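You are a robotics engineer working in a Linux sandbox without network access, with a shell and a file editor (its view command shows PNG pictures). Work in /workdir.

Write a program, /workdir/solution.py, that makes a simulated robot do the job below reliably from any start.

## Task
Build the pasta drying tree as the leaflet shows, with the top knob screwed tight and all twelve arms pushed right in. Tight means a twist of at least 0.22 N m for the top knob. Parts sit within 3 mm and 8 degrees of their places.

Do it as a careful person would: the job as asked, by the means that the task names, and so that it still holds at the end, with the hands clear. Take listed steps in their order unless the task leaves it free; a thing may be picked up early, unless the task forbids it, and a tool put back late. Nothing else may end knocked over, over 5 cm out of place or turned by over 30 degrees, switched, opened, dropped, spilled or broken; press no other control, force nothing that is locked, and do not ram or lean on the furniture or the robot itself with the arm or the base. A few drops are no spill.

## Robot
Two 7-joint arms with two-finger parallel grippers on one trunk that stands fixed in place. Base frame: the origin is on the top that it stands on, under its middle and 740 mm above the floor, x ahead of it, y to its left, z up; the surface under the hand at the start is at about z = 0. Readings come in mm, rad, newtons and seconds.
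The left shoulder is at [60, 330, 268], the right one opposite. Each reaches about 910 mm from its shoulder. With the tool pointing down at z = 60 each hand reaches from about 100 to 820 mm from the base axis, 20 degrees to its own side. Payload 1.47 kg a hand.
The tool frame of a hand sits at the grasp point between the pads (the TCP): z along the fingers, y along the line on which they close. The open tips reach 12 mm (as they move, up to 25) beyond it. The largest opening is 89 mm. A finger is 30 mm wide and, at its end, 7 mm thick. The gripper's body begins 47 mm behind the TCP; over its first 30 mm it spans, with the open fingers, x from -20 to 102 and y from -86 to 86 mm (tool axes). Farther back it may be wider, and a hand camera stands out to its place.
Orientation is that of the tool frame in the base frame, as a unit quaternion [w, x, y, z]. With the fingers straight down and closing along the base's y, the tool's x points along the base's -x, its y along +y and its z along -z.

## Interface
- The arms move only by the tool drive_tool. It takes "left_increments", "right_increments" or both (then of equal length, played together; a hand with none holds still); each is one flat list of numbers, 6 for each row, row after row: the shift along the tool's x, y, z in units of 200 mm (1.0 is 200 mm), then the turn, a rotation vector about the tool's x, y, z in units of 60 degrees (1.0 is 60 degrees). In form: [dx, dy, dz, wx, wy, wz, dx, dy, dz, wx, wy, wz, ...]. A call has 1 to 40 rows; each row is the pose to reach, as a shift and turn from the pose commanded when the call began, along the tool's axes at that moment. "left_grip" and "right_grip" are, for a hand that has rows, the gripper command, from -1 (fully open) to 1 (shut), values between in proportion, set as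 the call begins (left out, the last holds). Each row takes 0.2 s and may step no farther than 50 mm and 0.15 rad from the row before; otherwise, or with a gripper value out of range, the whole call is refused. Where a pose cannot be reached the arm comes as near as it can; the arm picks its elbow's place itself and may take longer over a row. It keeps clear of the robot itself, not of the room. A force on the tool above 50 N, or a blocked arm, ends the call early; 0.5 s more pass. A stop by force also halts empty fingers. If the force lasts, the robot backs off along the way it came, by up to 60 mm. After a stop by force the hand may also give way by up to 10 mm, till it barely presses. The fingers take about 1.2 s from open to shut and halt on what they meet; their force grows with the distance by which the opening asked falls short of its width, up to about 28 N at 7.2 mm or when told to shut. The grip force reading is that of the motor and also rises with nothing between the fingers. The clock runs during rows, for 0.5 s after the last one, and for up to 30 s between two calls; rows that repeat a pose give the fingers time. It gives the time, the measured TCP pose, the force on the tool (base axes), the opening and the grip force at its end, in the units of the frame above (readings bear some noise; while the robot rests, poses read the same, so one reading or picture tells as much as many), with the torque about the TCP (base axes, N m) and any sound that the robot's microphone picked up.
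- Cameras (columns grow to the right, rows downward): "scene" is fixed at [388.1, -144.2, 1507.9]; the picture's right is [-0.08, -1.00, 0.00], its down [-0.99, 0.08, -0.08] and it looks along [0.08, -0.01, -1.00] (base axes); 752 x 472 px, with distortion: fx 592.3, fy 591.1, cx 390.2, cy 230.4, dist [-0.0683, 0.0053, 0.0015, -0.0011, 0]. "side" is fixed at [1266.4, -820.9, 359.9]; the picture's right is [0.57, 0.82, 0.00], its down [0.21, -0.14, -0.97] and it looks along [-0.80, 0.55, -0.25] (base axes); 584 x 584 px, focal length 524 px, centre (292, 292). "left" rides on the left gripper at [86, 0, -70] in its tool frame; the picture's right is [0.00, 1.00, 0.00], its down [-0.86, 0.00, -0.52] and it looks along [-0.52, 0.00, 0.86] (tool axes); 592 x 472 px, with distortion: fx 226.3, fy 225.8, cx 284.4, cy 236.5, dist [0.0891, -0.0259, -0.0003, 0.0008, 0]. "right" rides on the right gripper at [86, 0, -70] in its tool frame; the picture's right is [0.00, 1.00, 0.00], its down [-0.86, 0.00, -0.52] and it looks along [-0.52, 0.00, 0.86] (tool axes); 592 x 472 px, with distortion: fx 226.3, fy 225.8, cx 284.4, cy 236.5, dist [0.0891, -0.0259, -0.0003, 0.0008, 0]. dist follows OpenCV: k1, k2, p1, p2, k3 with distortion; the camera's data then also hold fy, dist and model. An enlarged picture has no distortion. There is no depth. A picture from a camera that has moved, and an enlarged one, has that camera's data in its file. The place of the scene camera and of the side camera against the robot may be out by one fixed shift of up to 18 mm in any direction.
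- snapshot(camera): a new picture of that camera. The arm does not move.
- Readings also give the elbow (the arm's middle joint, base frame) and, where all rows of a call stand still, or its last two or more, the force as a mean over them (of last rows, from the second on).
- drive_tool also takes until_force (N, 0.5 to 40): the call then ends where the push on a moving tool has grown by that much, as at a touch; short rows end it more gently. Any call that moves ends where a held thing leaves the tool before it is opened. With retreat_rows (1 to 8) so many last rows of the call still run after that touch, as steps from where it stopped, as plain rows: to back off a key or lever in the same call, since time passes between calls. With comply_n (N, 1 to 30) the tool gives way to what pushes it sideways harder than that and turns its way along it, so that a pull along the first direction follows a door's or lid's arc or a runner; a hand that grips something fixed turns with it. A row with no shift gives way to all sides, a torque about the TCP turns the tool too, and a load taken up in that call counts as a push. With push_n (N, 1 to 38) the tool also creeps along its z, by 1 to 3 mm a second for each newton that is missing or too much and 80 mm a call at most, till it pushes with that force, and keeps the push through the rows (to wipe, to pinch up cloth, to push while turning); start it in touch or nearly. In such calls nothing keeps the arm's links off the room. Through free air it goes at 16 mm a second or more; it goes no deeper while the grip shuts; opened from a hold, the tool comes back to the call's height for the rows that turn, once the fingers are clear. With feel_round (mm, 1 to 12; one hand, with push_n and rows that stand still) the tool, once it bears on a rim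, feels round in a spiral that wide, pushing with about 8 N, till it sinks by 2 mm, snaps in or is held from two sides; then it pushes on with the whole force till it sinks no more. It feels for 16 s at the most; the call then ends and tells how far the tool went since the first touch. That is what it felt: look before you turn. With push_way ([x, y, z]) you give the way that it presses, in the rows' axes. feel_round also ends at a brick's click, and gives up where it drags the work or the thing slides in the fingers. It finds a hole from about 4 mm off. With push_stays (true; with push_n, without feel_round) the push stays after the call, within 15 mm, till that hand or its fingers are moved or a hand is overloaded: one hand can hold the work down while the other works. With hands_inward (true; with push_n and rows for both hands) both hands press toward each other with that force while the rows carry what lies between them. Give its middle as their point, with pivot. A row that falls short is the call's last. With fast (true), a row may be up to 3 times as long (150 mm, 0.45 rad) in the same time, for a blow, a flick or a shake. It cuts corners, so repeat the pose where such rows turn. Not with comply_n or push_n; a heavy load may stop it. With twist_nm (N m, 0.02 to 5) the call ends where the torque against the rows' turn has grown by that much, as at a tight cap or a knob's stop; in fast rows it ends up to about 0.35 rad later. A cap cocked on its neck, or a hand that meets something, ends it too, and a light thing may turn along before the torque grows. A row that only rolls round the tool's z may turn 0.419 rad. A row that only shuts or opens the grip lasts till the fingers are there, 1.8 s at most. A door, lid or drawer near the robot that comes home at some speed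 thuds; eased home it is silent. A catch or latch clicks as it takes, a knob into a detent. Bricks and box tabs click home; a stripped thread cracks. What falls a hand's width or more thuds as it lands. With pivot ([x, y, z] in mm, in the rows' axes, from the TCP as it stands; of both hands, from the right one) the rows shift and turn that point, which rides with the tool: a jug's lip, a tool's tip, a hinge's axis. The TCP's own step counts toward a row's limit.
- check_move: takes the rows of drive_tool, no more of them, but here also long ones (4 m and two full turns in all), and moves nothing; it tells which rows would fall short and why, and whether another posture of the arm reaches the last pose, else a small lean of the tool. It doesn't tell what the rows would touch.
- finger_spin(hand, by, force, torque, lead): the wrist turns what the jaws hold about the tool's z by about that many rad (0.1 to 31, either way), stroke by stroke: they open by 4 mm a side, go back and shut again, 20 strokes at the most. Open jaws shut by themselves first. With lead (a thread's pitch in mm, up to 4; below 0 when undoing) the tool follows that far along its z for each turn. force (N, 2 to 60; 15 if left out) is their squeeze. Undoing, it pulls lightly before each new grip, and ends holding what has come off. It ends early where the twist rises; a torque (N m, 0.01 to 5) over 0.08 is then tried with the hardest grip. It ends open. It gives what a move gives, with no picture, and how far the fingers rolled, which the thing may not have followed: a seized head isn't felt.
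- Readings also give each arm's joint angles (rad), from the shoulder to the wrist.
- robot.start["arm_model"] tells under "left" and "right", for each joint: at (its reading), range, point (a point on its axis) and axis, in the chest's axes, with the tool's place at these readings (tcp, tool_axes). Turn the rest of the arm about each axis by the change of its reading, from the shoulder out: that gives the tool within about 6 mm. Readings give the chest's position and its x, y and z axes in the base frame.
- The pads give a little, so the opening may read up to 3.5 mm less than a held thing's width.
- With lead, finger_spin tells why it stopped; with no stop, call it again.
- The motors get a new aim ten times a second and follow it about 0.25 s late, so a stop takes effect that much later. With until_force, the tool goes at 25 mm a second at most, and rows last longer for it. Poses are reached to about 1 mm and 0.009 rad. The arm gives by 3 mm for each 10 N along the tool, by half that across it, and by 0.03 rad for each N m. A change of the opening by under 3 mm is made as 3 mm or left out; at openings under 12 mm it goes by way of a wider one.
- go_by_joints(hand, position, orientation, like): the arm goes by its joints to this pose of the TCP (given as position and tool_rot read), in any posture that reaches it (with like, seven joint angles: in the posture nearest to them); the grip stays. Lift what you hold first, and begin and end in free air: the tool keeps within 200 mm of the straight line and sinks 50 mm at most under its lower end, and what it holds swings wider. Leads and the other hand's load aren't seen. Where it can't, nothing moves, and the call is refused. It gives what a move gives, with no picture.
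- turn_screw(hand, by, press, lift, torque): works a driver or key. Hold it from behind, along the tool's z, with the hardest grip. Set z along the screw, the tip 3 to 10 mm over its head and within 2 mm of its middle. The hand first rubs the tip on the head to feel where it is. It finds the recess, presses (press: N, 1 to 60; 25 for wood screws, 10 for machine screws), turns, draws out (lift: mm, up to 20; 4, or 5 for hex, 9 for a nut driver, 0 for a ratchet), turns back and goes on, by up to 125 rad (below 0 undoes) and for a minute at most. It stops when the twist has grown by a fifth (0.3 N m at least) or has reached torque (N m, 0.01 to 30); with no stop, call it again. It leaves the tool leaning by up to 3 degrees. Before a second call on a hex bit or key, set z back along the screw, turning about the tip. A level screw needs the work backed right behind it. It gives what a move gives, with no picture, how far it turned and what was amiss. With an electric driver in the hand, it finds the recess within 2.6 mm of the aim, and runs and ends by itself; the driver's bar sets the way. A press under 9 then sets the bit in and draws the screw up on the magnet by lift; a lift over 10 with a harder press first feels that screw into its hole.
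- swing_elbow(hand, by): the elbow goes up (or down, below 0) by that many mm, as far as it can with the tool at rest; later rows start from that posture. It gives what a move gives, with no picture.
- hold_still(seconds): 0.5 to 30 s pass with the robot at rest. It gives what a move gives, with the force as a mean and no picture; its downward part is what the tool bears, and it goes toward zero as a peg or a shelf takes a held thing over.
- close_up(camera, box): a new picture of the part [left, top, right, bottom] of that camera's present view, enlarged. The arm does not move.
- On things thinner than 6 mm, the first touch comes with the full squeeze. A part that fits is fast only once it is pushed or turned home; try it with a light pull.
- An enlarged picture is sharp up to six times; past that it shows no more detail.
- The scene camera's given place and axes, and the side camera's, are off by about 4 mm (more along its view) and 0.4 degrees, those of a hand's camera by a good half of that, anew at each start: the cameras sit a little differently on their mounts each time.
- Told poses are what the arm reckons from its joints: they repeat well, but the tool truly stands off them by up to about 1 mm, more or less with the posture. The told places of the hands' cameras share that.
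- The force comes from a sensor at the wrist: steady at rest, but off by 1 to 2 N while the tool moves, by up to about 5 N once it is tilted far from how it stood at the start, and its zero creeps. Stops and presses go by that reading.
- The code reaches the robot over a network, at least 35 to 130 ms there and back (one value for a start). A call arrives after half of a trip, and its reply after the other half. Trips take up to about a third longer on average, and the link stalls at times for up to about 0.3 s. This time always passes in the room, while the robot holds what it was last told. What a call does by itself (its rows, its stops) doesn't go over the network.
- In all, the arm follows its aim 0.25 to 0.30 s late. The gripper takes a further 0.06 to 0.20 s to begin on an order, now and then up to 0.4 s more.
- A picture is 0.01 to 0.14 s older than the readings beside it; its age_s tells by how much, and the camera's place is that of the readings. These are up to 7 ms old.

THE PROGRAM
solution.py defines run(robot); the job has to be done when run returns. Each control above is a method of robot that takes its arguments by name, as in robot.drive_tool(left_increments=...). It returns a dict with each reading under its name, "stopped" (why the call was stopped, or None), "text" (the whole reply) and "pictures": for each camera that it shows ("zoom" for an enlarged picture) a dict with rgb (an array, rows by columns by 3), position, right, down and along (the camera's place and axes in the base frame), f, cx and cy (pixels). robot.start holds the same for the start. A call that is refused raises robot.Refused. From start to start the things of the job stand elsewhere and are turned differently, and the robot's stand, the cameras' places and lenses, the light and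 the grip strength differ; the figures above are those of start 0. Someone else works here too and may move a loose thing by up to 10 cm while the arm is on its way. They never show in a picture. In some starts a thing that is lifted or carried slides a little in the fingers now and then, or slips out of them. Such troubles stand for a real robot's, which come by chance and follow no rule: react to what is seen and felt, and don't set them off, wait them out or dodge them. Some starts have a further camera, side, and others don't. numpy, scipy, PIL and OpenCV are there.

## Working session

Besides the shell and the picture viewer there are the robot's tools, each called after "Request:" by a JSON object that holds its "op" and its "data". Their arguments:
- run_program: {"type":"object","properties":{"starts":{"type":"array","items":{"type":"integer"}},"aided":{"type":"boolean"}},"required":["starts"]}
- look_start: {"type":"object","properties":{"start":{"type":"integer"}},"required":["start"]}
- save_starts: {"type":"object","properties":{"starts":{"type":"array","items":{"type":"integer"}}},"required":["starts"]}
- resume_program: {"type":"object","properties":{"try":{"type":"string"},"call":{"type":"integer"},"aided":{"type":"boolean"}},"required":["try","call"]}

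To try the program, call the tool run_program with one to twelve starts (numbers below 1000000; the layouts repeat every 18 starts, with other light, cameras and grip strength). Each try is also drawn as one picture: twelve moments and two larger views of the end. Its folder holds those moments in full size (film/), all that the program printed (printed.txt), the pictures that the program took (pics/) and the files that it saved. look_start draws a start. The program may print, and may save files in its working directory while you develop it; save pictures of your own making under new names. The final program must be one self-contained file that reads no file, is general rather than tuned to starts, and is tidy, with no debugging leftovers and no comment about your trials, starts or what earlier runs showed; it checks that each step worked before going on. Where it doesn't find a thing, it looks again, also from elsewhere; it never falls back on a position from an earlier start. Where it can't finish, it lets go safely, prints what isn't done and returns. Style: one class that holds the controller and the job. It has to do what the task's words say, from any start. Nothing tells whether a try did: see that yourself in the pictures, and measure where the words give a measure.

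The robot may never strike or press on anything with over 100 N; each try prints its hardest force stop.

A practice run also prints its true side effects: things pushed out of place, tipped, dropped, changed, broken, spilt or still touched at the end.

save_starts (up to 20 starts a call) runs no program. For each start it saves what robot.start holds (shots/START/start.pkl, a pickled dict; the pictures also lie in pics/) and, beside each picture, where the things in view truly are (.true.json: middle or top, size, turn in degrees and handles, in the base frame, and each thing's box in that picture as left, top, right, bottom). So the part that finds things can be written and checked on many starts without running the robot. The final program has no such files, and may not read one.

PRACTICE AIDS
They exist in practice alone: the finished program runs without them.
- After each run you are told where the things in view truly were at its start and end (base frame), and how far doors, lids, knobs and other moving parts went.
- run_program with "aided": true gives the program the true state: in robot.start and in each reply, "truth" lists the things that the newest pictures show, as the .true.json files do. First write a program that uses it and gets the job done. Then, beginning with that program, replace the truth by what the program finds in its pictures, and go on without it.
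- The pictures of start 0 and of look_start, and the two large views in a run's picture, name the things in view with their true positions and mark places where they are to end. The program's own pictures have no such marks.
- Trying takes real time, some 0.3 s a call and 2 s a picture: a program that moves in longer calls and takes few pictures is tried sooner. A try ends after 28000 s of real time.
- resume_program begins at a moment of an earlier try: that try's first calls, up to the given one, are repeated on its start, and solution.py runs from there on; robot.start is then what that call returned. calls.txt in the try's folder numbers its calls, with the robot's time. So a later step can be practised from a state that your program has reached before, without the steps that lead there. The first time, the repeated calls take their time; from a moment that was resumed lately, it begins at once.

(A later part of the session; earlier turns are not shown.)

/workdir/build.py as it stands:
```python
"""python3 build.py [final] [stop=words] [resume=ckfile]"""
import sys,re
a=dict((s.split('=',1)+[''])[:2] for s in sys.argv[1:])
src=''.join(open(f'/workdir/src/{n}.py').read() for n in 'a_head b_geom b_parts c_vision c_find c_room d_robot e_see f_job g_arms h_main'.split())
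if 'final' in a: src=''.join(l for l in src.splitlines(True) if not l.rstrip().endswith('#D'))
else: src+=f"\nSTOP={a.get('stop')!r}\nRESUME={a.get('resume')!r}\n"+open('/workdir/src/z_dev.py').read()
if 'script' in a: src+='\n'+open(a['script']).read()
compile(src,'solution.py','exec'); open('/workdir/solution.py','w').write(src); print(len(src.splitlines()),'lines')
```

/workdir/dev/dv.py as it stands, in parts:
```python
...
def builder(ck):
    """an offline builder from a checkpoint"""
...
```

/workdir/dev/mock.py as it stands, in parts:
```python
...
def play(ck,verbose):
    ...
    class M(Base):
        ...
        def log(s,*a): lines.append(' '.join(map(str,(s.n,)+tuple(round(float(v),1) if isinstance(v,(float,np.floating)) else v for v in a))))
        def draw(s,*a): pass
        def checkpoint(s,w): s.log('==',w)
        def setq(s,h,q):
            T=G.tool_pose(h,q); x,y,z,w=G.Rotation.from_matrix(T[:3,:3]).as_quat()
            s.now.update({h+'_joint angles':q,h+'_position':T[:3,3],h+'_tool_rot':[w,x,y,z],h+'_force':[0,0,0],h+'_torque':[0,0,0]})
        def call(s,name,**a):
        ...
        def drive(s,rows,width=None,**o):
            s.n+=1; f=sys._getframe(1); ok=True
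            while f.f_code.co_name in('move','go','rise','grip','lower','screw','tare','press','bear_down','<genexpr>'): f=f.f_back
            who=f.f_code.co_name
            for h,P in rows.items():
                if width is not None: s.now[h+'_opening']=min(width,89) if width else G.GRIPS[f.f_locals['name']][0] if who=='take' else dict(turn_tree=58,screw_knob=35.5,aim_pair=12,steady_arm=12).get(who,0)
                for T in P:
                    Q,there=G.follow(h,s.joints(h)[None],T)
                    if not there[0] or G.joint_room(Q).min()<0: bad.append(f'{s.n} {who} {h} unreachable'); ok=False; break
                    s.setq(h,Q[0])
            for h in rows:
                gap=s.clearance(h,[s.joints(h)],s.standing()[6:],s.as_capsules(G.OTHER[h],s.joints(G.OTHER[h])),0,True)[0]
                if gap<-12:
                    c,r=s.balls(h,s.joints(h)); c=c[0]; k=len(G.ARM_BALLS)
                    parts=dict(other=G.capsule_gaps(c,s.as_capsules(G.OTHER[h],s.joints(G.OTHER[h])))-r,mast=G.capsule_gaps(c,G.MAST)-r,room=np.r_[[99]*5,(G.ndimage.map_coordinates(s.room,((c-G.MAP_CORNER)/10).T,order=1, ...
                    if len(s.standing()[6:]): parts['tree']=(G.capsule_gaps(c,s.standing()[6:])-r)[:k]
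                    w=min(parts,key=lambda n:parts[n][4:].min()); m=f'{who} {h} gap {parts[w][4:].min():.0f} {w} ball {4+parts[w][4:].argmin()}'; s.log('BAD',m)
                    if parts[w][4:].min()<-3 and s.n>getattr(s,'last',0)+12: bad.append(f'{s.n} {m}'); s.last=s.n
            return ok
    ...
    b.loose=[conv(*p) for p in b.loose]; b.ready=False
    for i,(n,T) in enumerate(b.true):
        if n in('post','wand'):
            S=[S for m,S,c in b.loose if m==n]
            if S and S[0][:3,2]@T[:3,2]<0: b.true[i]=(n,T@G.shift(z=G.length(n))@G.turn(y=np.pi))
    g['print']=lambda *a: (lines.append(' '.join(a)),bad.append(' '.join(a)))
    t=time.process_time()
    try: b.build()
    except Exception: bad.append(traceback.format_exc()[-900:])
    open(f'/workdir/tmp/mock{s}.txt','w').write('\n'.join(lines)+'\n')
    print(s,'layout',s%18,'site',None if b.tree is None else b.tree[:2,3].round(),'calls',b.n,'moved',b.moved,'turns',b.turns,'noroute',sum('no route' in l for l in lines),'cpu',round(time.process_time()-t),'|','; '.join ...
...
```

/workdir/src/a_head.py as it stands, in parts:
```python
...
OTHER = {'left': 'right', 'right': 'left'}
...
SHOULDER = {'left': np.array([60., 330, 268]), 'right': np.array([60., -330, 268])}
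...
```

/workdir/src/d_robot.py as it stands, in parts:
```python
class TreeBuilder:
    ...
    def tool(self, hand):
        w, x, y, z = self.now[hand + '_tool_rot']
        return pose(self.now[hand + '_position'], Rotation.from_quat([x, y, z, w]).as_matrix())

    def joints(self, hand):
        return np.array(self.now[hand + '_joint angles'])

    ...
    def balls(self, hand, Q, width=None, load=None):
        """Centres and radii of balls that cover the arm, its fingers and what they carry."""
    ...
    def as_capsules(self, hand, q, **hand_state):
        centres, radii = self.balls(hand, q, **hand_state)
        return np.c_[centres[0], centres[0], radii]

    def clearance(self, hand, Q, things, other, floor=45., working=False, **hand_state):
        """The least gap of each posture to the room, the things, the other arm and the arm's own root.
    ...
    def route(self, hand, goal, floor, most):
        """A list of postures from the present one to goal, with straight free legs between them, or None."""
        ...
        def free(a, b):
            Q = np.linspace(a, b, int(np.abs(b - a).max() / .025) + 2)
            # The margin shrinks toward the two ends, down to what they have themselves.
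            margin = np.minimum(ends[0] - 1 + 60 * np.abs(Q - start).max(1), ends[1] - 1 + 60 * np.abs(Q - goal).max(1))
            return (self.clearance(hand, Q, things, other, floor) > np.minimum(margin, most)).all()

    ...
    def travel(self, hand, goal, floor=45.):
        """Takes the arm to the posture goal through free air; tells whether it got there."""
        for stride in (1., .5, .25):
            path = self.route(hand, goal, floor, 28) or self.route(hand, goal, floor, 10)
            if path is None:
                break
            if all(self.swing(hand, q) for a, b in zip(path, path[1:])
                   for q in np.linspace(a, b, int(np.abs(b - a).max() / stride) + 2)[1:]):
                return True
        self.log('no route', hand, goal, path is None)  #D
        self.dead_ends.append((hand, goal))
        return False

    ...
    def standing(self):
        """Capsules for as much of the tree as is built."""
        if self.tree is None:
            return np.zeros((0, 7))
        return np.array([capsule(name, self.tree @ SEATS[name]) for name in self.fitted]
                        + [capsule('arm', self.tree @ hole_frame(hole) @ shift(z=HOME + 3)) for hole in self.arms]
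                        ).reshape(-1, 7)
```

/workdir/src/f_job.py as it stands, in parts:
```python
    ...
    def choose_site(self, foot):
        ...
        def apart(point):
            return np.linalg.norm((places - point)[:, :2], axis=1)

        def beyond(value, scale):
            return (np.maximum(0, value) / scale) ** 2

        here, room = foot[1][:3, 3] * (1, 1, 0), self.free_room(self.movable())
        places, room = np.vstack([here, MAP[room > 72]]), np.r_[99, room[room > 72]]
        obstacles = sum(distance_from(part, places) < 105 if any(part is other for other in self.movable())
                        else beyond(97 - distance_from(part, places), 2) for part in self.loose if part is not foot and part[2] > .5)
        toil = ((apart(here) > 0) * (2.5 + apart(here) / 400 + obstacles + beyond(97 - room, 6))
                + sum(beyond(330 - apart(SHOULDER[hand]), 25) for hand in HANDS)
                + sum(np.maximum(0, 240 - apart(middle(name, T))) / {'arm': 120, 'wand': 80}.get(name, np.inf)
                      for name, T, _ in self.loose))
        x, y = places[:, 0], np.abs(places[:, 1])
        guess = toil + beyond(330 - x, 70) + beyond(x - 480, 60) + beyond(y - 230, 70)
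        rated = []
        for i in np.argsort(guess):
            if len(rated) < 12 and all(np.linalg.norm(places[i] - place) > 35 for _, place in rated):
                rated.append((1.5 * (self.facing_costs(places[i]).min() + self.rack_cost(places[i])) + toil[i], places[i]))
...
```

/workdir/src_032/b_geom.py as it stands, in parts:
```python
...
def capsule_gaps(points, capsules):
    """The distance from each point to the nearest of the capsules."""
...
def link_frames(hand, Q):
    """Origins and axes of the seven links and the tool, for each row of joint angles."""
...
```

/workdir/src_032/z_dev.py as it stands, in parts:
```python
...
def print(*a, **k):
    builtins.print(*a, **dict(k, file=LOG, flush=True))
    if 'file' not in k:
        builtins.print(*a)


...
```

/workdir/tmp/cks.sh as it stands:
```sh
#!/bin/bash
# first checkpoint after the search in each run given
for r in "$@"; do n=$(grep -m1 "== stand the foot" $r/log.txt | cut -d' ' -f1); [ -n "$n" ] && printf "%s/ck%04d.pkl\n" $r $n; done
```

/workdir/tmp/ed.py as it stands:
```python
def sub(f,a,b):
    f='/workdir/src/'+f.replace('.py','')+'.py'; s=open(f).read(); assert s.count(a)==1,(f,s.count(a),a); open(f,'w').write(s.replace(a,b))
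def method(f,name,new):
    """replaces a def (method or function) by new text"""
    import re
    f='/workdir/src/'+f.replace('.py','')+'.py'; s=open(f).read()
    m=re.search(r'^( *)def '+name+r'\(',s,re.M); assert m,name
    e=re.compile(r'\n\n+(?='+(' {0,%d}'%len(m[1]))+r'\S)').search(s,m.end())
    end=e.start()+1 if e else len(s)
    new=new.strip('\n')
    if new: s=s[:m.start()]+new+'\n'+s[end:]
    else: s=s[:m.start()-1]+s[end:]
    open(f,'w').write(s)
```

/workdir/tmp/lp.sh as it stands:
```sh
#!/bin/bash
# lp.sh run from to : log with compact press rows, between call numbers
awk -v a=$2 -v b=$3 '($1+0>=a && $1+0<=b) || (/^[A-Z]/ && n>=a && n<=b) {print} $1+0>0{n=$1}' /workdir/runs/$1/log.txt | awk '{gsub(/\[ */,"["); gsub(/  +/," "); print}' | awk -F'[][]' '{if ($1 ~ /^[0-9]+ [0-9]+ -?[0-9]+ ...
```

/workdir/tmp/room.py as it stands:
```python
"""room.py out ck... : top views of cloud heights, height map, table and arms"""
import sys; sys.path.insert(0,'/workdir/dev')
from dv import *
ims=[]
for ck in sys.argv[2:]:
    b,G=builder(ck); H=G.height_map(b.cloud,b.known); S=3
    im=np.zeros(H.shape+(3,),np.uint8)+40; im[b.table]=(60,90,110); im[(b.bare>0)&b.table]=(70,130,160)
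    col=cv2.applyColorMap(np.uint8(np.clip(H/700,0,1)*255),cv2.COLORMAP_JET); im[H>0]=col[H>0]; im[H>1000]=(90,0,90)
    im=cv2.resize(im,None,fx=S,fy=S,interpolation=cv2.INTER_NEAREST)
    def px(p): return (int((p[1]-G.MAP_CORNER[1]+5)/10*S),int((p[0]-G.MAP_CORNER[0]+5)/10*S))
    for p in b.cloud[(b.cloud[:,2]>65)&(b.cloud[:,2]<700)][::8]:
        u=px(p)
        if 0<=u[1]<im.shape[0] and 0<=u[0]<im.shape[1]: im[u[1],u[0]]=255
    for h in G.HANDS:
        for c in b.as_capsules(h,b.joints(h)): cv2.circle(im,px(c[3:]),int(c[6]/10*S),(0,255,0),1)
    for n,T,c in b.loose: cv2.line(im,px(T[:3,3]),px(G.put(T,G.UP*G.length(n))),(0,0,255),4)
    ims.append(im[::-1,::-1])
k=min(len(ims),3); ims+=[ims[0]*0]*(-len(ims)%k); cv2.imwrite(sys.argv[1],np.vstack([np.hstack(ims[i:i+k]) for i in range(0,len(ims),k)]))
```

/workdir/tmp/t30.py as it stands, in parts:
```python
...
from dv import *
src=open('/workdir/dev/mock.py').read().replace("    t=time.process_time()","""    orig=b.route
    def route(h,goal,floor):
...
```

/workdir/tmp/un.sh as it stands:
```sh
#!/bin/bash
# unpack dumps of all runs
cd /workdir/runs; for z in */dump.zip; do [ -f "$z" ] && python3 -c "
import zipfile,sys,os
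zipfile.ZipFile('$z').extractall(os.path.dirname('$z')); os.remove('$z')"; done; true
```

```bash
cd /workdir; grep -v "takes\|hold \|locate" tmp/mock107.txt | cut -c1-170 | grep -n -A22 "== push in 4" | head -80; grep -B12 -A3 BAD tmp/mock104.txt | cut -c1-150 | head -50; python3 tmp/room.py tmp/r104.png $(tmp/cks.sh runs/032_start104 runs/032_start107)
```

```text
101:465 == push in 4 arms
102-465 turn -30.0 right 1.7
103-474   torque [0, 0, 0] [0 0 0]
104-475   torque [0, 0, 0] [0 0 0]
105-477 pair 6 -42 1.6
106-477 choose_arm left 2.7 ('left', array([ 87.11, 138.11,  22.  ]), False)
107-485 take left arm [ 0.14  0.02 -0.25] 12
108-487 choose_arm right 12.1 ('right', array([ 626., -233.,   22.]), True)
109-496 take right arm [0.01 0.   0.  ] 12
110-498 put_away right right arm [ 87.11 138.11  22.  ]
111-506 choose_arm right 7.1 ('right', array([ 60.29, 112.67,  22.  ]), False)
112-516 take right arm [ 0.01  0.   -0.01] 12
113-518 face 6 1.4
114-535 tap 0 0 ['left', 'right'] 58.0 23.0
115-537 entered [] 23.0 23.0 [-3 -3]
116-541 inspect left [15.    1.15 -0.  ] [1. 1. 1. 1.]
117-541 inspect right [15.    1.15 -0.  ] [1. 1. 1. 1.]
118-547 pressed [11.5 11.5] 23.0 [37 37]
119-550 == push in 2 arms
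120-550 turn -60.0 right 1.8
121-558   torque [0, 0, 0] [0 0 0]
122-559   torque [0, 0, 0] [0 0 0]
123-561 pair 8 -42 1.6
421   hold right arm 1.0 1.0 [0. 0. 0. 0. 0. 0.] tip [0. 0. 0.] 
421   locate left [0. 0. 0.] [0. 0. 0.] [1. 1. 1. 1. 1. 1. 1. 1.]
421   locate right [0. 0. 0.] [0. 0. 0.] [1. 1. 1. 1. 1. 1. 1. 1.]
421   locate left [0. 0. 0.] [0. 0. 0.] [1. 1.]
421   locate right [0. 0. 0.] [0. 0. 0.] [1. 1.]
425 tap 0 0 ['left', 'right'] 58.0 23.0
427 entered [] 23.0 23.0 [-3 -3]
431   locate left [0. 0. 0.] [0. 0. 0.] [1. 1. 1. 1. 1. 1. 1.]
431 inspect left [15.    1.15  0.  ] [1. 1. 1. 1.]
431   locate right [0. 0. 0.] [0. 0. 0.] [1. 1. 1. 1. 1. 1. 1.]
431 inspect right [15.    1.15  0.  ] [1. 1. 1. 1.]
437 pressed [11.5 11.5] 23.0 [37 37]
439 BAD push_pair right gap -29 room ball 10
440 BAD fit_pair right gap -31 room ball 10
440 == push in 4 arms
440 turn -30.0 right 1.4
446   locate right [0. 0. 0.] [0. 0. 0.] [1. 1. 1. 1. 1. 1. 1. 1. 1.]
```

```bash
cd /workdir; grep -v "takes\|hold \|locate" tmp/mock107.txt | cut -c1-170 | sed -n 123,150p
```

```text
561 pair 8 -42 1.6
561 choose_arm left 2.5 ('left', array([ 87.11, 138.11,  22.  ]), False)
568 take left arm [ 0.14  0.02 -0.25] 12
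570 choose_arm right 13.2 ('right', array([ 510., -530.,    6.]), True)
571 no route right [-0.38  0.26 -0.04  2.13  0.01  0.75 -1.27] True
571 no route right [-0.38  0.26 -0.04  2.13  0.01  0.75 -1.27] True
571 no route right [ 0.39  0.38 -0.84  2.12  0.4   0.8  -1.54] True
571 no route right [ 0.39  0.38 -0.84  2.12  0.4   0.8  -1.54] True
571 no route right [-2.43 -0.7   1.89  2.08  0.81  0.99 -1.82] True
573 no route right [-2.43 -0.7   1.89  2.08  0.81  0.99 -1.82] True
Could not push in 2 arms: the right hand found no way
573 == push in 2 arms
573 pair 8 -42 1.6
573 choose_arm right 14.4 ('right', array([ 510., -530.,    6.]), True)
573 no route right [-0.19  0.27 -0.23  2.13  0.09  0.75  1.82] True
573 no route right [-0.19  0.27 -0.23  2.13  0.09  0.75  1.82] True
573 no route right [-2.44 -0.67  1.9   2.08  0.79  0.98  1.34] True
573 no route right [-2.44 -0.67  1.9   2.08  0.79  0.98  1.34] True
573 no route right [ 0.48  0.43 -0.94  2.11  0.48  0.83  1.54] True
573 no route right [ 0.48  0.43 -0.94  2.11  0.48  0.83  1.54] True
Could not push in 2 arms: the right hand found no way
573 == push in 2 arms
573 ease [30.  30.  11.4  5.   2.8  1.4  1.5  2.6  1.   1.6  7.9]
573 pair 8 -42 1.1
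573 choose_arm right 15.1 ('right', array([ 510., -530.,    6.]), True)
573 no route right [-0.28  0.25 -0.29  2.18  0.74  0.79 -1.96] True
573 no route right [-0.28  0.25 -0.29  2.18  0.74  0.79 -1.96] True
573 no route right [ 0.46  0.52 -1.13  2.14  1.1   1.06 -2.16] True
```

View /workdir/tmp/r104.png

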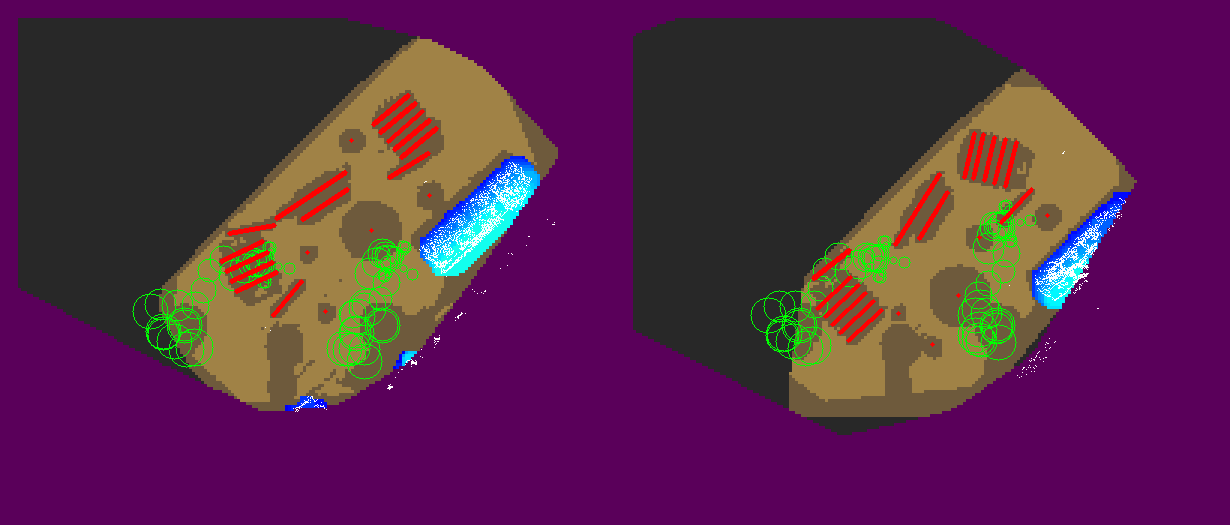

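```bash
cd /workdir; python3 - <<'EOF'
s=open('/workdir/dev/mock.py').read()
s=s.replace("        def checkpoint(s,w): s.log('==',w)","""        def checkpoint(s,w):
            s.log('==',w)
            if s.setbacks==2: pickle.dump({k:v for k,v in s.__dict__.items() if k not in('robot','room')},open(f'/workdir/tmp/mockck{ck.split("start")[1].split("/")[0]}.pkl','wb'))
            if s.setbacks==3 and __import__('os').environ.get('QUICK'): raise KeyboardInterrupt""").replace("except Exception: bad","except BaseException: bad")
open('/workdir/dev/mock.py','w').write(s)
EOF
export OMP_NUM_THREADS=1 OPENBLAS_NUM_THREADS=1; tmp/cks.sh runs/032_start107 | QUICK=1 xargs -P2 -n1 timeout 270 python3 dev/mock.py | head -1 | cut -c1-200
cat > tmp/t59.py <<'EOF'
import sys; sys.path.insert(0,'/workdir/dev')
from dv import *
b,G=builder('/workdir/tmp/mockck107.pkl')
for hand in G.HANDS:
    q=b.joints(hand); print(hand,q,b.tool(hand)[:3,3],G.link_frames(hand,q)[0][0,3])
    other=b.as_capsules(G.OTHER[hand],b.joints(G.OTHER[hand]))
    print(b.clearance(hand,[q],b.standing(),other,45))
    centres,radii=b.balls(hand,q)
    cells=((centres[:,5:]-G.MAP_CORNER)/10).reshape(-1,3).T
    print('room',(G.ndimage.map_coordinates(b.room,cells,order=1,mode='nearest')-radii[5:]).round())
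    print('tree',(G.capsule_gaps(centres[:,4:],b.standing())-radii[4:]).round())
other=b.as_capsules('left',b.joints('left'))
for goal in ([-0.38,0.26,-0.04,2.13,0.01,0.75,-1.27],[0.39,0.38,-0.84,2.12,0.4,0.8,-1.54],[-2.43,-0.7,1.89,2.08,0.81,0.99,-1.82]):
    print(b.clearance('right',np.linspace(b.joints('right'),goal,15),b.standing(),other,45).round())
    print(b.clearance('right',np.linspace(b.joints('right'),goal,15),b.standing()[:0],other,45).round())
EOF
python3 tmp/t59.py
```

```text
107 layout 17 site [ 360. -230.] calls 573 moved 5 turns 4 noroute 18 cpu 70 | Could not push in 2 arms: the right hand found no way; Could not push in 2 arms: the right hand found no way; Could not p
left [-1.99  0.19  2.33  1.41 -0.14  1.86 -1.79] [453.92 260.54 488.  ] [ 86.36 364.18 562.52]
[185.31]
room [243. 211. 185. 199. 217. 203. 252. 299. 362. 409. 459. 497. 518. 560. 577. 581. 583. 583. 587. 587. 570. 624. 629. 609. 598. 588. 612. 597. 582. 638. 638. 637. 637. 637. 638. 637. 633. 631. 624. 618. 612. 605. 598.
 592. 585.]
tree [[405. 433. 461. 501. 517. 533. 575. 583. 568. 549. 555. 577. 570. 524. 519. 516. 480. 447. 419. 404. 414. 449. 360. 401. 379. 394. 415. 374. 382. 394. 300. 308. 317. 325. 333. 342. 350. 358. 367. 375. 384. 392. 401.
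  409. 418. 426.]]
right [-1.03 -0.96  0.74  2.08  0.6   1.82 -1.22] [ 359.99 -230.19  366.69] [ -21.03 -125.39  468.43]
[7.88]
room [168. 130. 104. 121. 139.  78. 132. 202. 269. 279. 262. 267. 324. 334. 339. 343. 345. 345. 352. 355. 328. 440. 426. 329. 339. 351. 333. 343. 357.]
tree [[  8.  57. 128. 202. 237. 272. 303. 304. 295. 285. 271. 265. 253. 240. 235. 233. 187. 142. 104.  82.  82. 106. 117. 126.  18.  45.  74.  18.  45.  74.]]
[ 8. 10. 12. 14. 16. 19. 22. 25. 27. 25. 19. 20. 20. 23. 27.]
[53. 65. 50. 42. 34. 29. 27. 28. 27. 25. 19. 20. 20. 23. 27.]
[ 8. 12. 17.  8. -2. -5. -3. -2.  3.  6. 19. 34. 52. 44. 26.]
[53. 50. 25.  8. -2. -5. -3. -2.  3.  6. 19. 34. 52. 44. 26.]
[ 8.  2.  4.  5.  7. 11. 15. 12. 12. 14. 18. 23. 30. 37. 23.]
[ 53.  61.  75.  92. 112. 128. 145. 158. 137. 116.  95.  75.  57.  39.  23.]
```

```bash
cd /workdir; python3 - <<'EOF'
import sys; sys.path.insert(0,'/workdir/tmp')
from ed import *
sub('d_robot',"""            margin = np.minimum(ends[0] - 1 + 60 * np.abs(Q - start).max(1), ends[1] - 1 + 60 * np.abs(Q - goal).max(1))
""","""            margin = np.min([gap - 1 + 2 * most * np.abs(Q - q).max(1) for gap, q in zip(ends, (start, goal))], 0)
""")
sub('d_robot',"or self.route(hand, goal, floor, 10)","or self.route(hand, goal, floor, max(10 - len(self.dead_ends), 4))")
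sub('f_job',"beyond(330 - apart(SHOULDER[hand]), 25)","beyond(335 - apart(SHOULDER[hand]), 18)")
s=open('/workdir/dev/mock.py').read()
s=s.replace("                if gap<-12:\n","                if __import__('os').environ.get('GAPS'): s.log('   gap',who,h,gap,s.joints(h))\n                if gap<-12:\n")
open('/workdir/dev/mock.py','w').write(s)
EOF
sed -n '/^def follow/,/^def /p' src/b_geom.py
export OMP_NUM_THREADS=1 OPENBLAS_NUM_THREADS=1; tmp/cks.sh runs/032_start{104,107} | GAPS=1 xargs -P2 -n1 timeout 270 python3 dev/mock.py; grep -B34 -m1 BAD tmp/mock104.txt | grep -v "left" | cut -c1-150
```

```text
def follow(hand, Q, T):
    """Carries postures on to the tool pose T with the least joint motion; also tells which got there."""
    weights = np.array([1, 1, 1, 200, 200, 200.])
    for _ in range(12):
        P, R = link_frames(hand, Q)
        miss = np.c_[T[:3, 3] - P[:, 7], Rotation.from_matrix(T[:3, :3] @ R[:, 7].transpose(0, 2, 1)).as_rotvec()]
        miss *= weights
        there = np.abs(miss).max(1) < 1
        if there.all():
            break
        J = jacobians(hand, P, R) * weights[:, None]
        step = (J.transpose(0, 2, 1) @ np.linalg.solve(J @ J.transpose(0, 2, 1) + 25 * np.eye(6), miss[..., None]))[..., 0]
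        Q = Q + step * np.minimum(1, .3 / (np.abs(step).max(1, keepdims=True) + 1e-9))
    return Q, there


def joint_room(Q):
104 layout 14 site [ 377. -294.] calls 575 moved 5 turns 4 noroute 0 cpu 11 | 439 push_pair right gap -29 room ball 10; The tree is built.
107 layout 17 site [ 370. -230.] calls 624 moved 6 turns 4 noroute 1 cpu 23 | The tree is built.
426    gap start_pair right 9.6 [ 1.26  0.54 -2.01  2.04  0.71  1.86 -2.72]
427    gap start_pair right 9.6 [ 1.26  0.54 -2.01  2.04  0.71  1.86 -2.72]
427 entered [] 23.0 23.0 [-3 -3]
428    gap start_pair right 41.5 [ 1.26  0.54 -2.01  2.04  0.71  1.86 -2.72]
429    gap start_pair right 41.5 [ 1.26  0.54 -2.01  2.04  0.71  1.86 -2.72]
430    gap inspect_pair right 69.0 [ 1.21  0.48 -1.99  1.94  0.67  1.91 -2.69]
431    gap inspect_pair right 58.7 [ 0.68  0.27 -1.47  1.74  0.52  1.85 -2.64]
431   locate right [0. 0. 0.] [0. 0. 0.] [1. 1. 1. 1. 1. 1. 1.]
431 inspect right [15.    1.15  0.  ] [1. 1. 1. 1.]
432    gap push_pair right 64.9 [ 1.29  0.47 -2.    2.03  0.51  1.49 -2.69]
433    gap push_pair right 49.6 [ 1.37  0.55 -2.07  2.08  0.56  1.51 -2.7 ]
434    gap push_pair right 49.6 [ 1.37  0.55 -2.07  2.08  0.56  1.51 -2.7 ]
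435    gap push_pair right 48.1 [ 1.38  0.56 -2.07  2.09  0.56  1.51 -2.7 ]
436    gap push_pair right 50.5 [ 1.39  0.58 -2.09  2.09  0.56  1.51 -2.7 ]
437    gap push_pair right 49.3 [ 1.4   0.59 -2.1   2.1   0.57  1.51 -2.7 ]
437 pressed [11.5 11.5] 23.0 [37 37]
438    gap push_pair right 66.3 [ 1.31  0.5  -2.03  2.03  0.52  1.5  -2.7 ]
439    gap push_pair right -29.5 [ 1.1  -0.18 -1.61  1.77  0.21  1.72 -2.3 ]
439 BAD push_pair right gap -29 room ball 10
```

```bash
cd /workdir; python3 build.py; python3 -m pyflakes solution.py 2>/dev/null | head; rm -rf src_033; cp -r src src_033
```

```text
2268 lines
```

Request:
{"op": "run_program", "data": {"starts": [109,110,111,113]}}

```text
start 109: the program ran to its end; ended at 2798 s after 1962 calls; force stops 0; side effects: none; picture: runs/033_start109/film.png
truly, at the start (base frame, mm): marble foot middle [229.0, -217.0, 22.0], turned -177.0 degrees; beech post middle [413.0, -304.0, 30.0], turned -4.0 degrees; noodle wand middle [359.0, -318.0, 21.0], turned -4.0 degrees; beech spacer middle [317.0, -45.0, 10.0], turned 163.0 degrees; cherry hub middle [122.0, -450.0, 14.0], turned -153.0 degrees; drying arm middle [465.0, -550.0, 22.0], turned 92.0 degrees; drying arm middle [429.0, -551.0, 22.0], turned 92.0 degrees; drying arm middle [392.0, -552.0, 22.0], turned 92.0 degrees; drying arm middle [356.0, -554.0, 22.0], turned 92.0 degrees; drying arm middle [320.0, -555.0, 22.0], turned 92.0 degrees; drying arm middle [283.0, -513.0, 22.0], turned 92.0 degrees; walnut hub middle [210.0, -658.0, 14.0], turned -162.0 degrees; drying arm middle [477.0, -22.0, 6.0], turned -94.0 degrees; drying arm middle [410.0, 65.0, 22.0], turned 90.0 degrees; drying arm middle [372.0, 65.0, 22.0], turned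 90.0 degrees; drying arm middle [336.0, 65.0, 22.0], turned 90.0 degrees
truly, at the end (base frame, mm): marble foot middle [410.0, 279.0, 22.0], turned 9.0 degrees; beech post middle [410.0, 279.0, 157.0], turned -109.0 degrees; noodle wand middle [468.0, 257.0, 108.0], turned 91.0 degrees; beech spacer middle [410.0, 280.0, 247.0], turned 54.0 degrees; cherry hub middle [410.0, 280.0, 223.0], turned -168.0 degrees; drying arm middle [343.0, 223.0, 272.0], turned -140.0 degrees; drying arm middle [328.0, 310.0, 270.0], turned -20.0 degrees; drying arm middle [352.0, 346.0, 221.0], turned 131.0 degrees; drying arm middle [438.0, 363.0, 220.0], turned 72.0 degrees; drying arm middle [324.0, 262.0, 222.0], turned 12.0 degrees; drying arm middle [286.0, -513.0, 22.0], turned 92.0 degrees; walnut hub middle [410.0, 280.0, 271.0], turned -170.0 degrees; drying arm middle [478.0, 337.0, 268.0], turned -139.0 degrees; drying arm middle [382.0, 196.0, 221.0], turned 71.0 degrees; drying arm middle [469.0, 214.0, 221.0], turned 132.0 degrees; drying arm middle [497.0, 297.0, 222.0], turned -168.0 degrees
Could not fit the walnut: the right hand did not get hold of the walnut
Could not push in 6 arms: the right hand did not get hold of the arm
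Could not push in 6 arms: the right hand did not get hold of the arm
Could not push in 6 arms: the right hand did not get hold of the arm
Could not push in 6 arms: the right hand did not get hold of the arm
Could not push in 6 arms: the right hand did not get hold of the arm
Could not push in 4 arms: an arm did not go into its hole
Could not push in 2 arms: the arm is not in the left hand as it should be
Could not push in 2 arms: the right hand did not get an arm
Could not push in 2 arms: the left arm met something
Could not push in 2 arms: the arm is not where it was
Could not push in 2 arms: the left hand did not get an arm
Could not push in 2 arms: the left hand did not get an arm
Could not push in 2 arms: the left hand did not get an arm
Could not push in 2 arms: the left hand did not get an arm
Could not push in 2 arms: the left hand did not get an arm
Not done: push in 2 arms

start 110: the program ran to its end; ended at 2044 s after 1325 calls; force stops 0; side effects: none; picture: runs/033_start110/film.png
truly, at the start (base frame, mm): marble foot middle [11.0, -164.0, 22.0], turned 92.0 degrees; beech post middle [266.0, -191.0, 30.0], turned -24.0 degrees; noodle wand middle [211.0, -185.0, 21.0], turned -24.0 degrees; beech spacer middle [-118.0, -41.0, 10.0], turned 116.0 degrees; cherry hub middle [252.0, -416.0, 14.0], turned -83.0 degrees; drying arm middle [311.0, -676.0, 6.0], turned 83.0 degrees; drying arm middle [270.0, -566.0, 22.0], turned 72.0 degrees; drying arm middle [235.0, -555.0, 22.0], turned 72.0 degrees; drying arm middle [201.0, -544.0, 22.0], turned 72.0 degrees; drying arm middle [166.0, -533.0, 22.0], turned 72.0 degrees; drying arm middle [84.0, -493.0, 10.0], turned 141.0 degrees; walnut hub middle [47.0, -593.0, 14.0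], turned -88.0 degrees; drying arm middle [316.0, 135.0, 22.0], turned 83.0 degrees; drying arm middle [280.0, 139.0, 22.0], turned 83.0 degrees; drying arm middle [243.0, 144.0, 22.0], turned 83.0 degrees; drying arm middle [208.0, 148.0, 22.0], turned 83.0 degrees
truly, at the end (base frame, mm): marble foot middle [135.0, -110.0, 22.0], turned 31.0 degrees; beech post middle [135.0, -110.0, 157.0], turned 151.0 degrees; noodle wand middle [197.0, -109.0, 108.0], turned 142.0 degrees; beech spacer middle [134.0, -109.0, 247.0], turned 87.0 degrees; cherry hub middle [135.0, -110.0, 223.0], turned 92.0 degrees; drying arm middle [208.0, -748.0, 6.0], turned 63.0 degrees; drying arm middle [56.0, -70.0, 221.0], turned -26.0 degrees; drying arm middle [273.0, -562.0, 22.0], turned 72.0 degrees; drying arm middle [61.0, -159.0, 221.0], turned 34.0 degrees; drying arm middle [168.0, -533.0, 22.0], turned 72.0 degrees; drying arm middle [79.0, -490.0, 10.0], turned 141.0 degrees; walnut hub middle [135.0, -110.0, 271.0], turned 149.0 degrees; drying arm middle [320.0, 137.0, 22.0], turned 84.0 degrees; drying arm middle [285.0, 143.0, 22.0], turned -96.0 degrees; drying arm middle [212.0, -151.0, 221.0], turned 152.0 degrees; drying arm middle [213.0, -66.0, 219.0], turned -152.0 degrees
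Could not stand the foot: the right hand did not get hold of the arm
Could not stand the foot: no good place for the tree is known
Could not fit the cherry: the cherry is not where it was
Could not fit the spacer: the right hand did not get hold of the spacer
Could not push in 10 arms: the left hand did not get hold of the arm
Could not push in 10 arms: the left hand did not get hold of the arm
Could not push in 10 arms: the left hand did not get hold of the arm
Could not push in 10 arms: the left hand did not get hold of the arm
Could not push in 8 arms: the right hand did not get to its place
Could not push in 8 arms: the right hand did not get to its place
Could not push in 8 arms: the right hand did not get to its place
Could not push in 8 arms: the right hand did not get to its place
Could not push in 8 arms: the right hand did not get to its place
Could not push in 8 arms: the right hand did not get to its place
Could not push in 8 arms: the right hand did not get to its place
Could not push in 8 arms: the right hand did not get to its place
Could not push in 8 arms: the right hand did not get to its place
Not done: push in 8 arms

start 111: the program ran to its end; ended at 614 s after 385 calls; force stops 0; side effects: none; picture: runs/033_start111/film.png
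truly, at the start (base frame, mm): marble foot middle [367.0, -272.0, 22.0], turned -1.0 degrees; beech post middle [550.0, -91.0, 30.0], turned 34.0 degrees; noodle wand middle [515.0, -135.0, 21.0], turned 34.0 degrees; beech spacer middle [125.0, -25.0, 10.0], turned -156.0 degrees; cherry hub middle [532.0, -390.0, 14.0], turned -140.0 degrees; drying arm middle [833.0, -288.0, 10.0], turned 145.0 degrees; drying arm middle [762.0, -297.0, 22.0], turned 123.0 degrees; drying arm middle [731.0, -317.0, 22.0], turned 123.0 degrees; drying arm middle [701.0, -337.0, 22.0], turned 123.0 degrees; drying arm middle [670.0, -356.0, 22.0], turned 123.0 degrees; drying arm middle [640.0, -376.0, 22.0], turned 123.0 degrees; walnut hub middle [619.0, -522.0, 14.0], turned 2.0 degrees; drying arm middle [406.0, 121.0, 22.0], turned 133.0 degrees; drying arm middle [380.0, 97.0, 22.0], turned 133.0 degrees; drying arm middle [352.0, 72.0, 22.0], turned 133.0 degrees; drying arm middle [326.0, 47.0, 22.0], turned 133.0 degrees
truly, at the end (base frame, mm): marble foot middle [366.0, -271.0, 22.0], turned 24.0 degrees; beech post middle [366.0, -271.0, 157.0], turned -98.0 degrees; noodle wand middle [427.0, -279.0, 108.0], turned 137.0 degrees; beech spacer middle [366.0, -272.0, 247.0], turned 167.0 degrees; cherry hub middle [366.0, -271.0, 223.0], turned -97.0 degrees; drying arm middle [218.0, 121.0, 6.0], turned -133.0 degrees; drying arm middle [762.0, -297.0, 22.0], turned 123.0 degrees; drying arm middle [731.0, -318.0, 22.0], turned 123.0 degrees; drying arm middle [701.0, -337.0, 22.0], turned 123.0 degrees; drying arm middle [671.0, -357.0, 22.0], turned 123.0 degrees; drying arm middle [642.0, -378.0, 22.0], turned -57.0 degrees; walnut hub middle [366.0, -271.0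, 271.0], turned -35.0 degrees; drying arm middle [406.0, 121.0, 22.0], turned 133.0 degrees; drying arm middle [380.0, 97.0, 22.0], turned 133.0 degrees; drying arm middle [353.0, 71.0, 22.0], turned 133.0 degrees; drying arm middle [326.0, 47.0, 22.0], turned 133.0 degrees
Could not push in 12 arms: the left hand did not get to its place
Could not push in 12 arms: the left hand did not get to its place
Could not push in 12 arms: the left hand did not get to its place
Could not push in 12 arms: the left hand did not get to its place
Could not push in 12 arms: the left hand did not get to its place
Could not push in 12 arms: the left hand did not get to its place
Could not push in 12 arms: the left hand did not get to its place
Could not push in 12 arms: the left hand did not get to its place
Could not push in 12 arms: the left hand did not get to its place
Not done: push in 12 arms

start 113: the program ran to its end; ended at 1870 s after 1458 calls; force stops 0; side effects: none; picture: runs/033_start113/film.png
truly, at the start (base frame, mm): marble foot middle [337.0, -345.0, 22.0], turned -139.0 degrees; beech post middle [539.0, -73.0, 30.0], turned 45.0 degrees; noodle wand middle [514.0, -123.0, 21.0], turned 45.0 degrees; beech spacer middle [417.0, -237.0, 10.0], turned -53.0 degrees; cherry hub middle [551.0, -269.0, 14.0], turned 58.0 degrees; drying arm middle [785.0, -296.0, 22.0], turned 135.0 degrees; drying arm middle [760.0, -322.0, 22.0], turned 135.0 degrees; drying arm middle [734.0, -348.0, 22.0], turned 135.0 degrees; drying arm middle [708.0, -374.0, 22.0], turned 135.0 degrees; drying arm middle [683.0, -399.0, 22.0], turned 135.0 degrees; drying arm middle [657.0, -425.0, 22.0], turned 135.0 degrees; walnut hub middle [594.0, -567.0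, 14.0], turned 34.0 degrees; drying arm middle [326.0, 202.0, 6.0], turned -23.0 degrees; drying arm middle [314.0, 123.0, 22.0], turned 135.0 degrees; drying arm middle [288.0, 97.0, 22.0], turned 135.0 degrees; drying arm middle [263.0, 72.0, 22.0], turned 135.0 degrees
truly, at the end (base frame, mm): marble foot middle [421.0, -256.0, 22.0], turned 51.0 degrees; beech post middle [420.0, -256.0, 157.0], turned -69.0 degrees; noodle wand middle [479.0, -235.0, 108.0], turned 133.0 degrees; beech spacer middle [421.0, -256.0, 247.0], turned 89.0 degrees; cherry hub middle [420.0, -257.0, 223.0], turned 172.0 degrees; drying arm middle [490.0, -310.0, 268.0], turned -38.0 degrees; drying arm middle [502.0, -223.0, 269.0], turned 22.0 degrees; drying arm middle [508.0, -269.0, 221.0], turned -8.0 degrees; drying arm middle [431.0, -169.0, 268.0], turned 83.0 degrees; drying arm middle [475.0, -187.0, 221.0], turned 52.0 degrees; drying arm middle [388.0, -175.0, 221.0], turned 111.0 degrees; walnut hub middle [420.0, -256.0, 271.0], turned -68.0 degrees; drying arm middle [408.0, -344.0, 268.0], turned -98.0 degrees; drying arm middle [339.0, -290.0, 269.0], turned 22.0 degrees; drying arm middle [333.0, -244.0, 221.0], turned -8.0 degrees; drying arm middle [453.0, -338.0, 221.0], turned 112.0 degrees
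Could not fit the cherry: the cherry is not in the right hand as it should be
Could not push in 2 arms: the arm is not in the right hand as it should be
Could not push in 2 arms: an arm did not go into its hole
The tree is built.
```

```bash
cd /workdir; bash tmp/un.sh 2>&1 | tail -3; cat tmp/lg.sh; grep -n "Could not\|==" runs/033_start111/log.txt | cut -c1-150; bash tmp/lg.sh 033_start111 290 400 220 | head -70
```

```text
#!/bin/bash
# lg.sh run from to [width]: log without press rows
bash /workdir/tmp/lp.sh $1 $2 $3 ${4:-200} | grep -v -E "^[0-9]+ [0-9]+ +-?[0-9]+ +[-0-9]"
1:0 0 == look for the parts cpu 0 real 0 mem 88
11:27 35 == stand the foot cpu 12 real 51 mem 334
19:27 35 == bring far parts nearer cpu 15 real 54 mem 334
30:51 73 == fit the post cpu 16 real 95 mem 334
41:73 104 == fit the wand cpu 17 real 129 mem 334
52:99 141 == fit the cherry cpu 17 real 173 mem 334
61:118 174 == fit the spacer cpu 18 real 215 mem 334
77:163 245 == fit the walnut cpu 20 real 285 mem 334
87:185 280 == fit the knob cpu 21 real 320 mem 334
100:210 320 == screw the knob tight cpu 23 real 384 mem 334
119:299 481 == push in 12 arms cpu 23 real 698 mem 334
136:Could not push in 12 arms: the left hand did not get to its place
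137:343 549 == push in 12 arms cpu 25 real 802 mem 334
141:Could not push in 12 arms: the left hand did not get to its place
142:346 553 == push in 12 arms cpu 26 real 810 mem 334
147:Could not push in 12 arms: the left hand did not get to its place
148:349 558 == push in 12 arms cpu 27 real 818 mem 334
153:Could not push in 12 arms: the left hand did not get to its place
154:352 563 == push in 12 arms cpu 29 real 827 mem 334
159:Could not push in 12 arms: the left hand did not get to its place
160:355 568 == push in 12 arms cpu 30 real 834 mem 334
165:Could not push in 12 arms: the left hand did not get to its place
166:358 572 == push in 12 arms cpu 31 real 841 mem 334
171:Could not push in 12 arms: the left hand did not get to its place
172:361 577 == push in 12 arms cpu 33 real 849 mem 334
177:Could not push in 12 arms: the left hand did not get to its place
178:364 582 == push in 12 arms cpu 34 real 857 mem 334
183:Could not push in 12 arms: the left hand did not get to its place
297 478 twists [0.04 0.13 0.21 0.21 0.25 0.27 0.32] [0.7 0.9 7.9] [365.6 -271.9 322.4]
299 481 == push in 12 arms cpu 23 real 698 mem 334
299 481 ease [30. 30. 30. 30. 30. 9. 2.8 4.1 3.1 2.5 9.2]
299 481 turn 30.0 right 1.76
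303 486 locate right [-1.05 0.07 -0.41] [0.25 0.19 -2. ] [0.9]
307 494 torque [-0.08, 0.02, -0.53] [0.3 0.8 0.1]
308 495 torque [-0.06, 0.08, 0.03] [0.3 0.1 0. ]
311 498 locate right [-0.81 0.02 -0.13] [0.02 0.07 -1.22] [0.87]
311 498 pair 11 -35 2.7
311 498 choose_arm left 2.33 ('left', array([407.79, 121.72, 22. ]), False)
316 505 measure arm [405.62 121.43 20.84] [132.95 0.5 ] [0.75, 0.59, 0.91] (0.91, 20.8, 0.5) True
318 509 ! drive_tool stopped in row 14 (left hand): the force on the tool changed by as much as was asked
320 512 take left arm [1.51 0. -2.52] 12.0
322 514 choose_arm right 0.82 ('right', array([638.69, -376.86, 22. ]), False)
328 523 measure arm [640.54 -376.66 22. ] [122.82 0. ] [0.91, 0.55] (0.94, 21.6, 0.0) True
331 529 take right arm [0.76 -0.01 -0.95] 12.0
333 531 face 11 2.29
343 549 ! drive_tool left hand out of reach, approached as far as the arm can: row 4 (row 4: the arm would meet the other arm; short by 9.0 mm and 0.0 rad)
Could not push in 12 arms: the left hand did not get to its place
343 549 == push in 12 arms cpu 25 real 802 mem 334
343 549 pair 11 -35 2.7
343 549 face 11 1.85
346 553 ! drive_tool left hand out of reach, approached as far as the arm can: row 4 (row 4: the arm would meet the other arm; short by 9.0 mm and 0.0 rad)
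Could not push in 12 arms: the left hand did not get to its place
346 553 == push in 12 arms cpu 26 real 810 mem 334
346 553 ease [30. 30. 30. 30. 30. 8.5 2. 3.5 2.5 1.9 8.6]
346 553 pair 11 -35 2.08
346 553 face 11 1.85
349 558 ! drive_tool left hand out of reach, approached as far as the arm can: row 4 (row 4: the arm would meet the other arm; short by 9.0 mm and 0.0 rad)
Could not push in 12 arms: the left hand did not get to its place
349 558 == push in 12 arms cpu 27 real 818 mem 334
349 558 ease [30. 30. 30. 30. 30. 8.5 2. 3.5 2.5 1.9 8.6]
349 558 pair 11 -35 2.08
349 558 face 11 1.85
352 563 ! drive_tool left hand out of reach, approached as far as the arm can: row 4 (row 4: the arm would meet the other arm; short by 9.0 mm and 0.0 rad)
Could not push in 12 arms: the left hand did not get to its place
352 563 == push in 12 arms cpu 29 real 827 mem 334
352 563 ease [30. 30. 30. 30. 30. 8.5 2. 3.5 2.5 1.9 8.6]
352 563 pair 11 -35 2.08
352 563 face 11 1.85
355 568 ! drive_tool left hand out of reach, approached as far as the arm can: row 4 (row 4: the arm would meet the other arm; short by 9.0 mm and 0.0 rad)
Could not push in 12 arms: the left hand did not get to its place
355 568 == push in 12 arms cpu 30 real 834 mem 334
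355 568 ease [30. 30. 30. 30. 30. 8.5 2. 3.5 2.5 1.9 8.6]
355 568 pair 11 -35 2.08
355 568 face 11 1.85
358 572 ! drive_tool left hand out of reach, approached as far as the arm can: row 4 (row 4: the arm would meet the other arm; short by 9.0 mm and 0.0 rad)
Could not push in 12 arms: the left hand did not get to its place
358 572 == push in 12 arms cpu 31 real 841 mem 334
358 572 ease [30. 30. 30. 30. 30. 8.5 2. 3.5 2.5 1.9 8.6]
358 572 pair 11 -35 2.08
358 572 face 11 1.85
361 577 ! drive_tool left hand out of reach, approached as far as the arm can: row 4 (row 4: the arm would meet the other arm; short by 9.0 mm and 0.0 rad)
Could not push in 12 arms: the left hand did not get to its place
361 577 == push in 12 arms cpu 33 real 849 mem 334
361 577 ease [30. 30. 30. 30. 30. 8.5 2. 3.5 2.5 1.9 8.6]
361 577 pair 11 -35 2.08
361 577 face 11 1.85
364 582 ! drive_tool left hand out of reach, approached as far as the arm can: row 4 (row 4: the arm would meet the other arm; short by 9.0 mm and 0.0 rad)
Could not push in 12 arms: the left hand did not get to its place
364 582 == push in 12 arms cpu 34 real 857 mem 334
364 582 ease [30. 30. 30. 30. 30. 8.5 2. 3.5 2.5 1.9 8.6]
364 582 pair 11 -35 2.08
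364 582 face 11 1.85
367 586 ! drive_tool left hand out of reach, approached as far as the arm can: row 4 (row 4: the arm would meet the other arm; short by 9.0 mm and 0.0 rad)
Could not push in 12 arms: the left hand did not get to its place
367 586 put_away left left arm [405.62 121.43 22. ]
372 593 hold left arm 0.74 0.72 [0.72 0.05 -0.93 -0.02 -0.28 0. ] tip [0.41 0.07 -0.55] 
374 597 ! drive_tool stopped in row 11 (left hand): the force on the tool changed by as much as was asked
376 600 put_away right right arm [640.54 -376.66 22. ]
```

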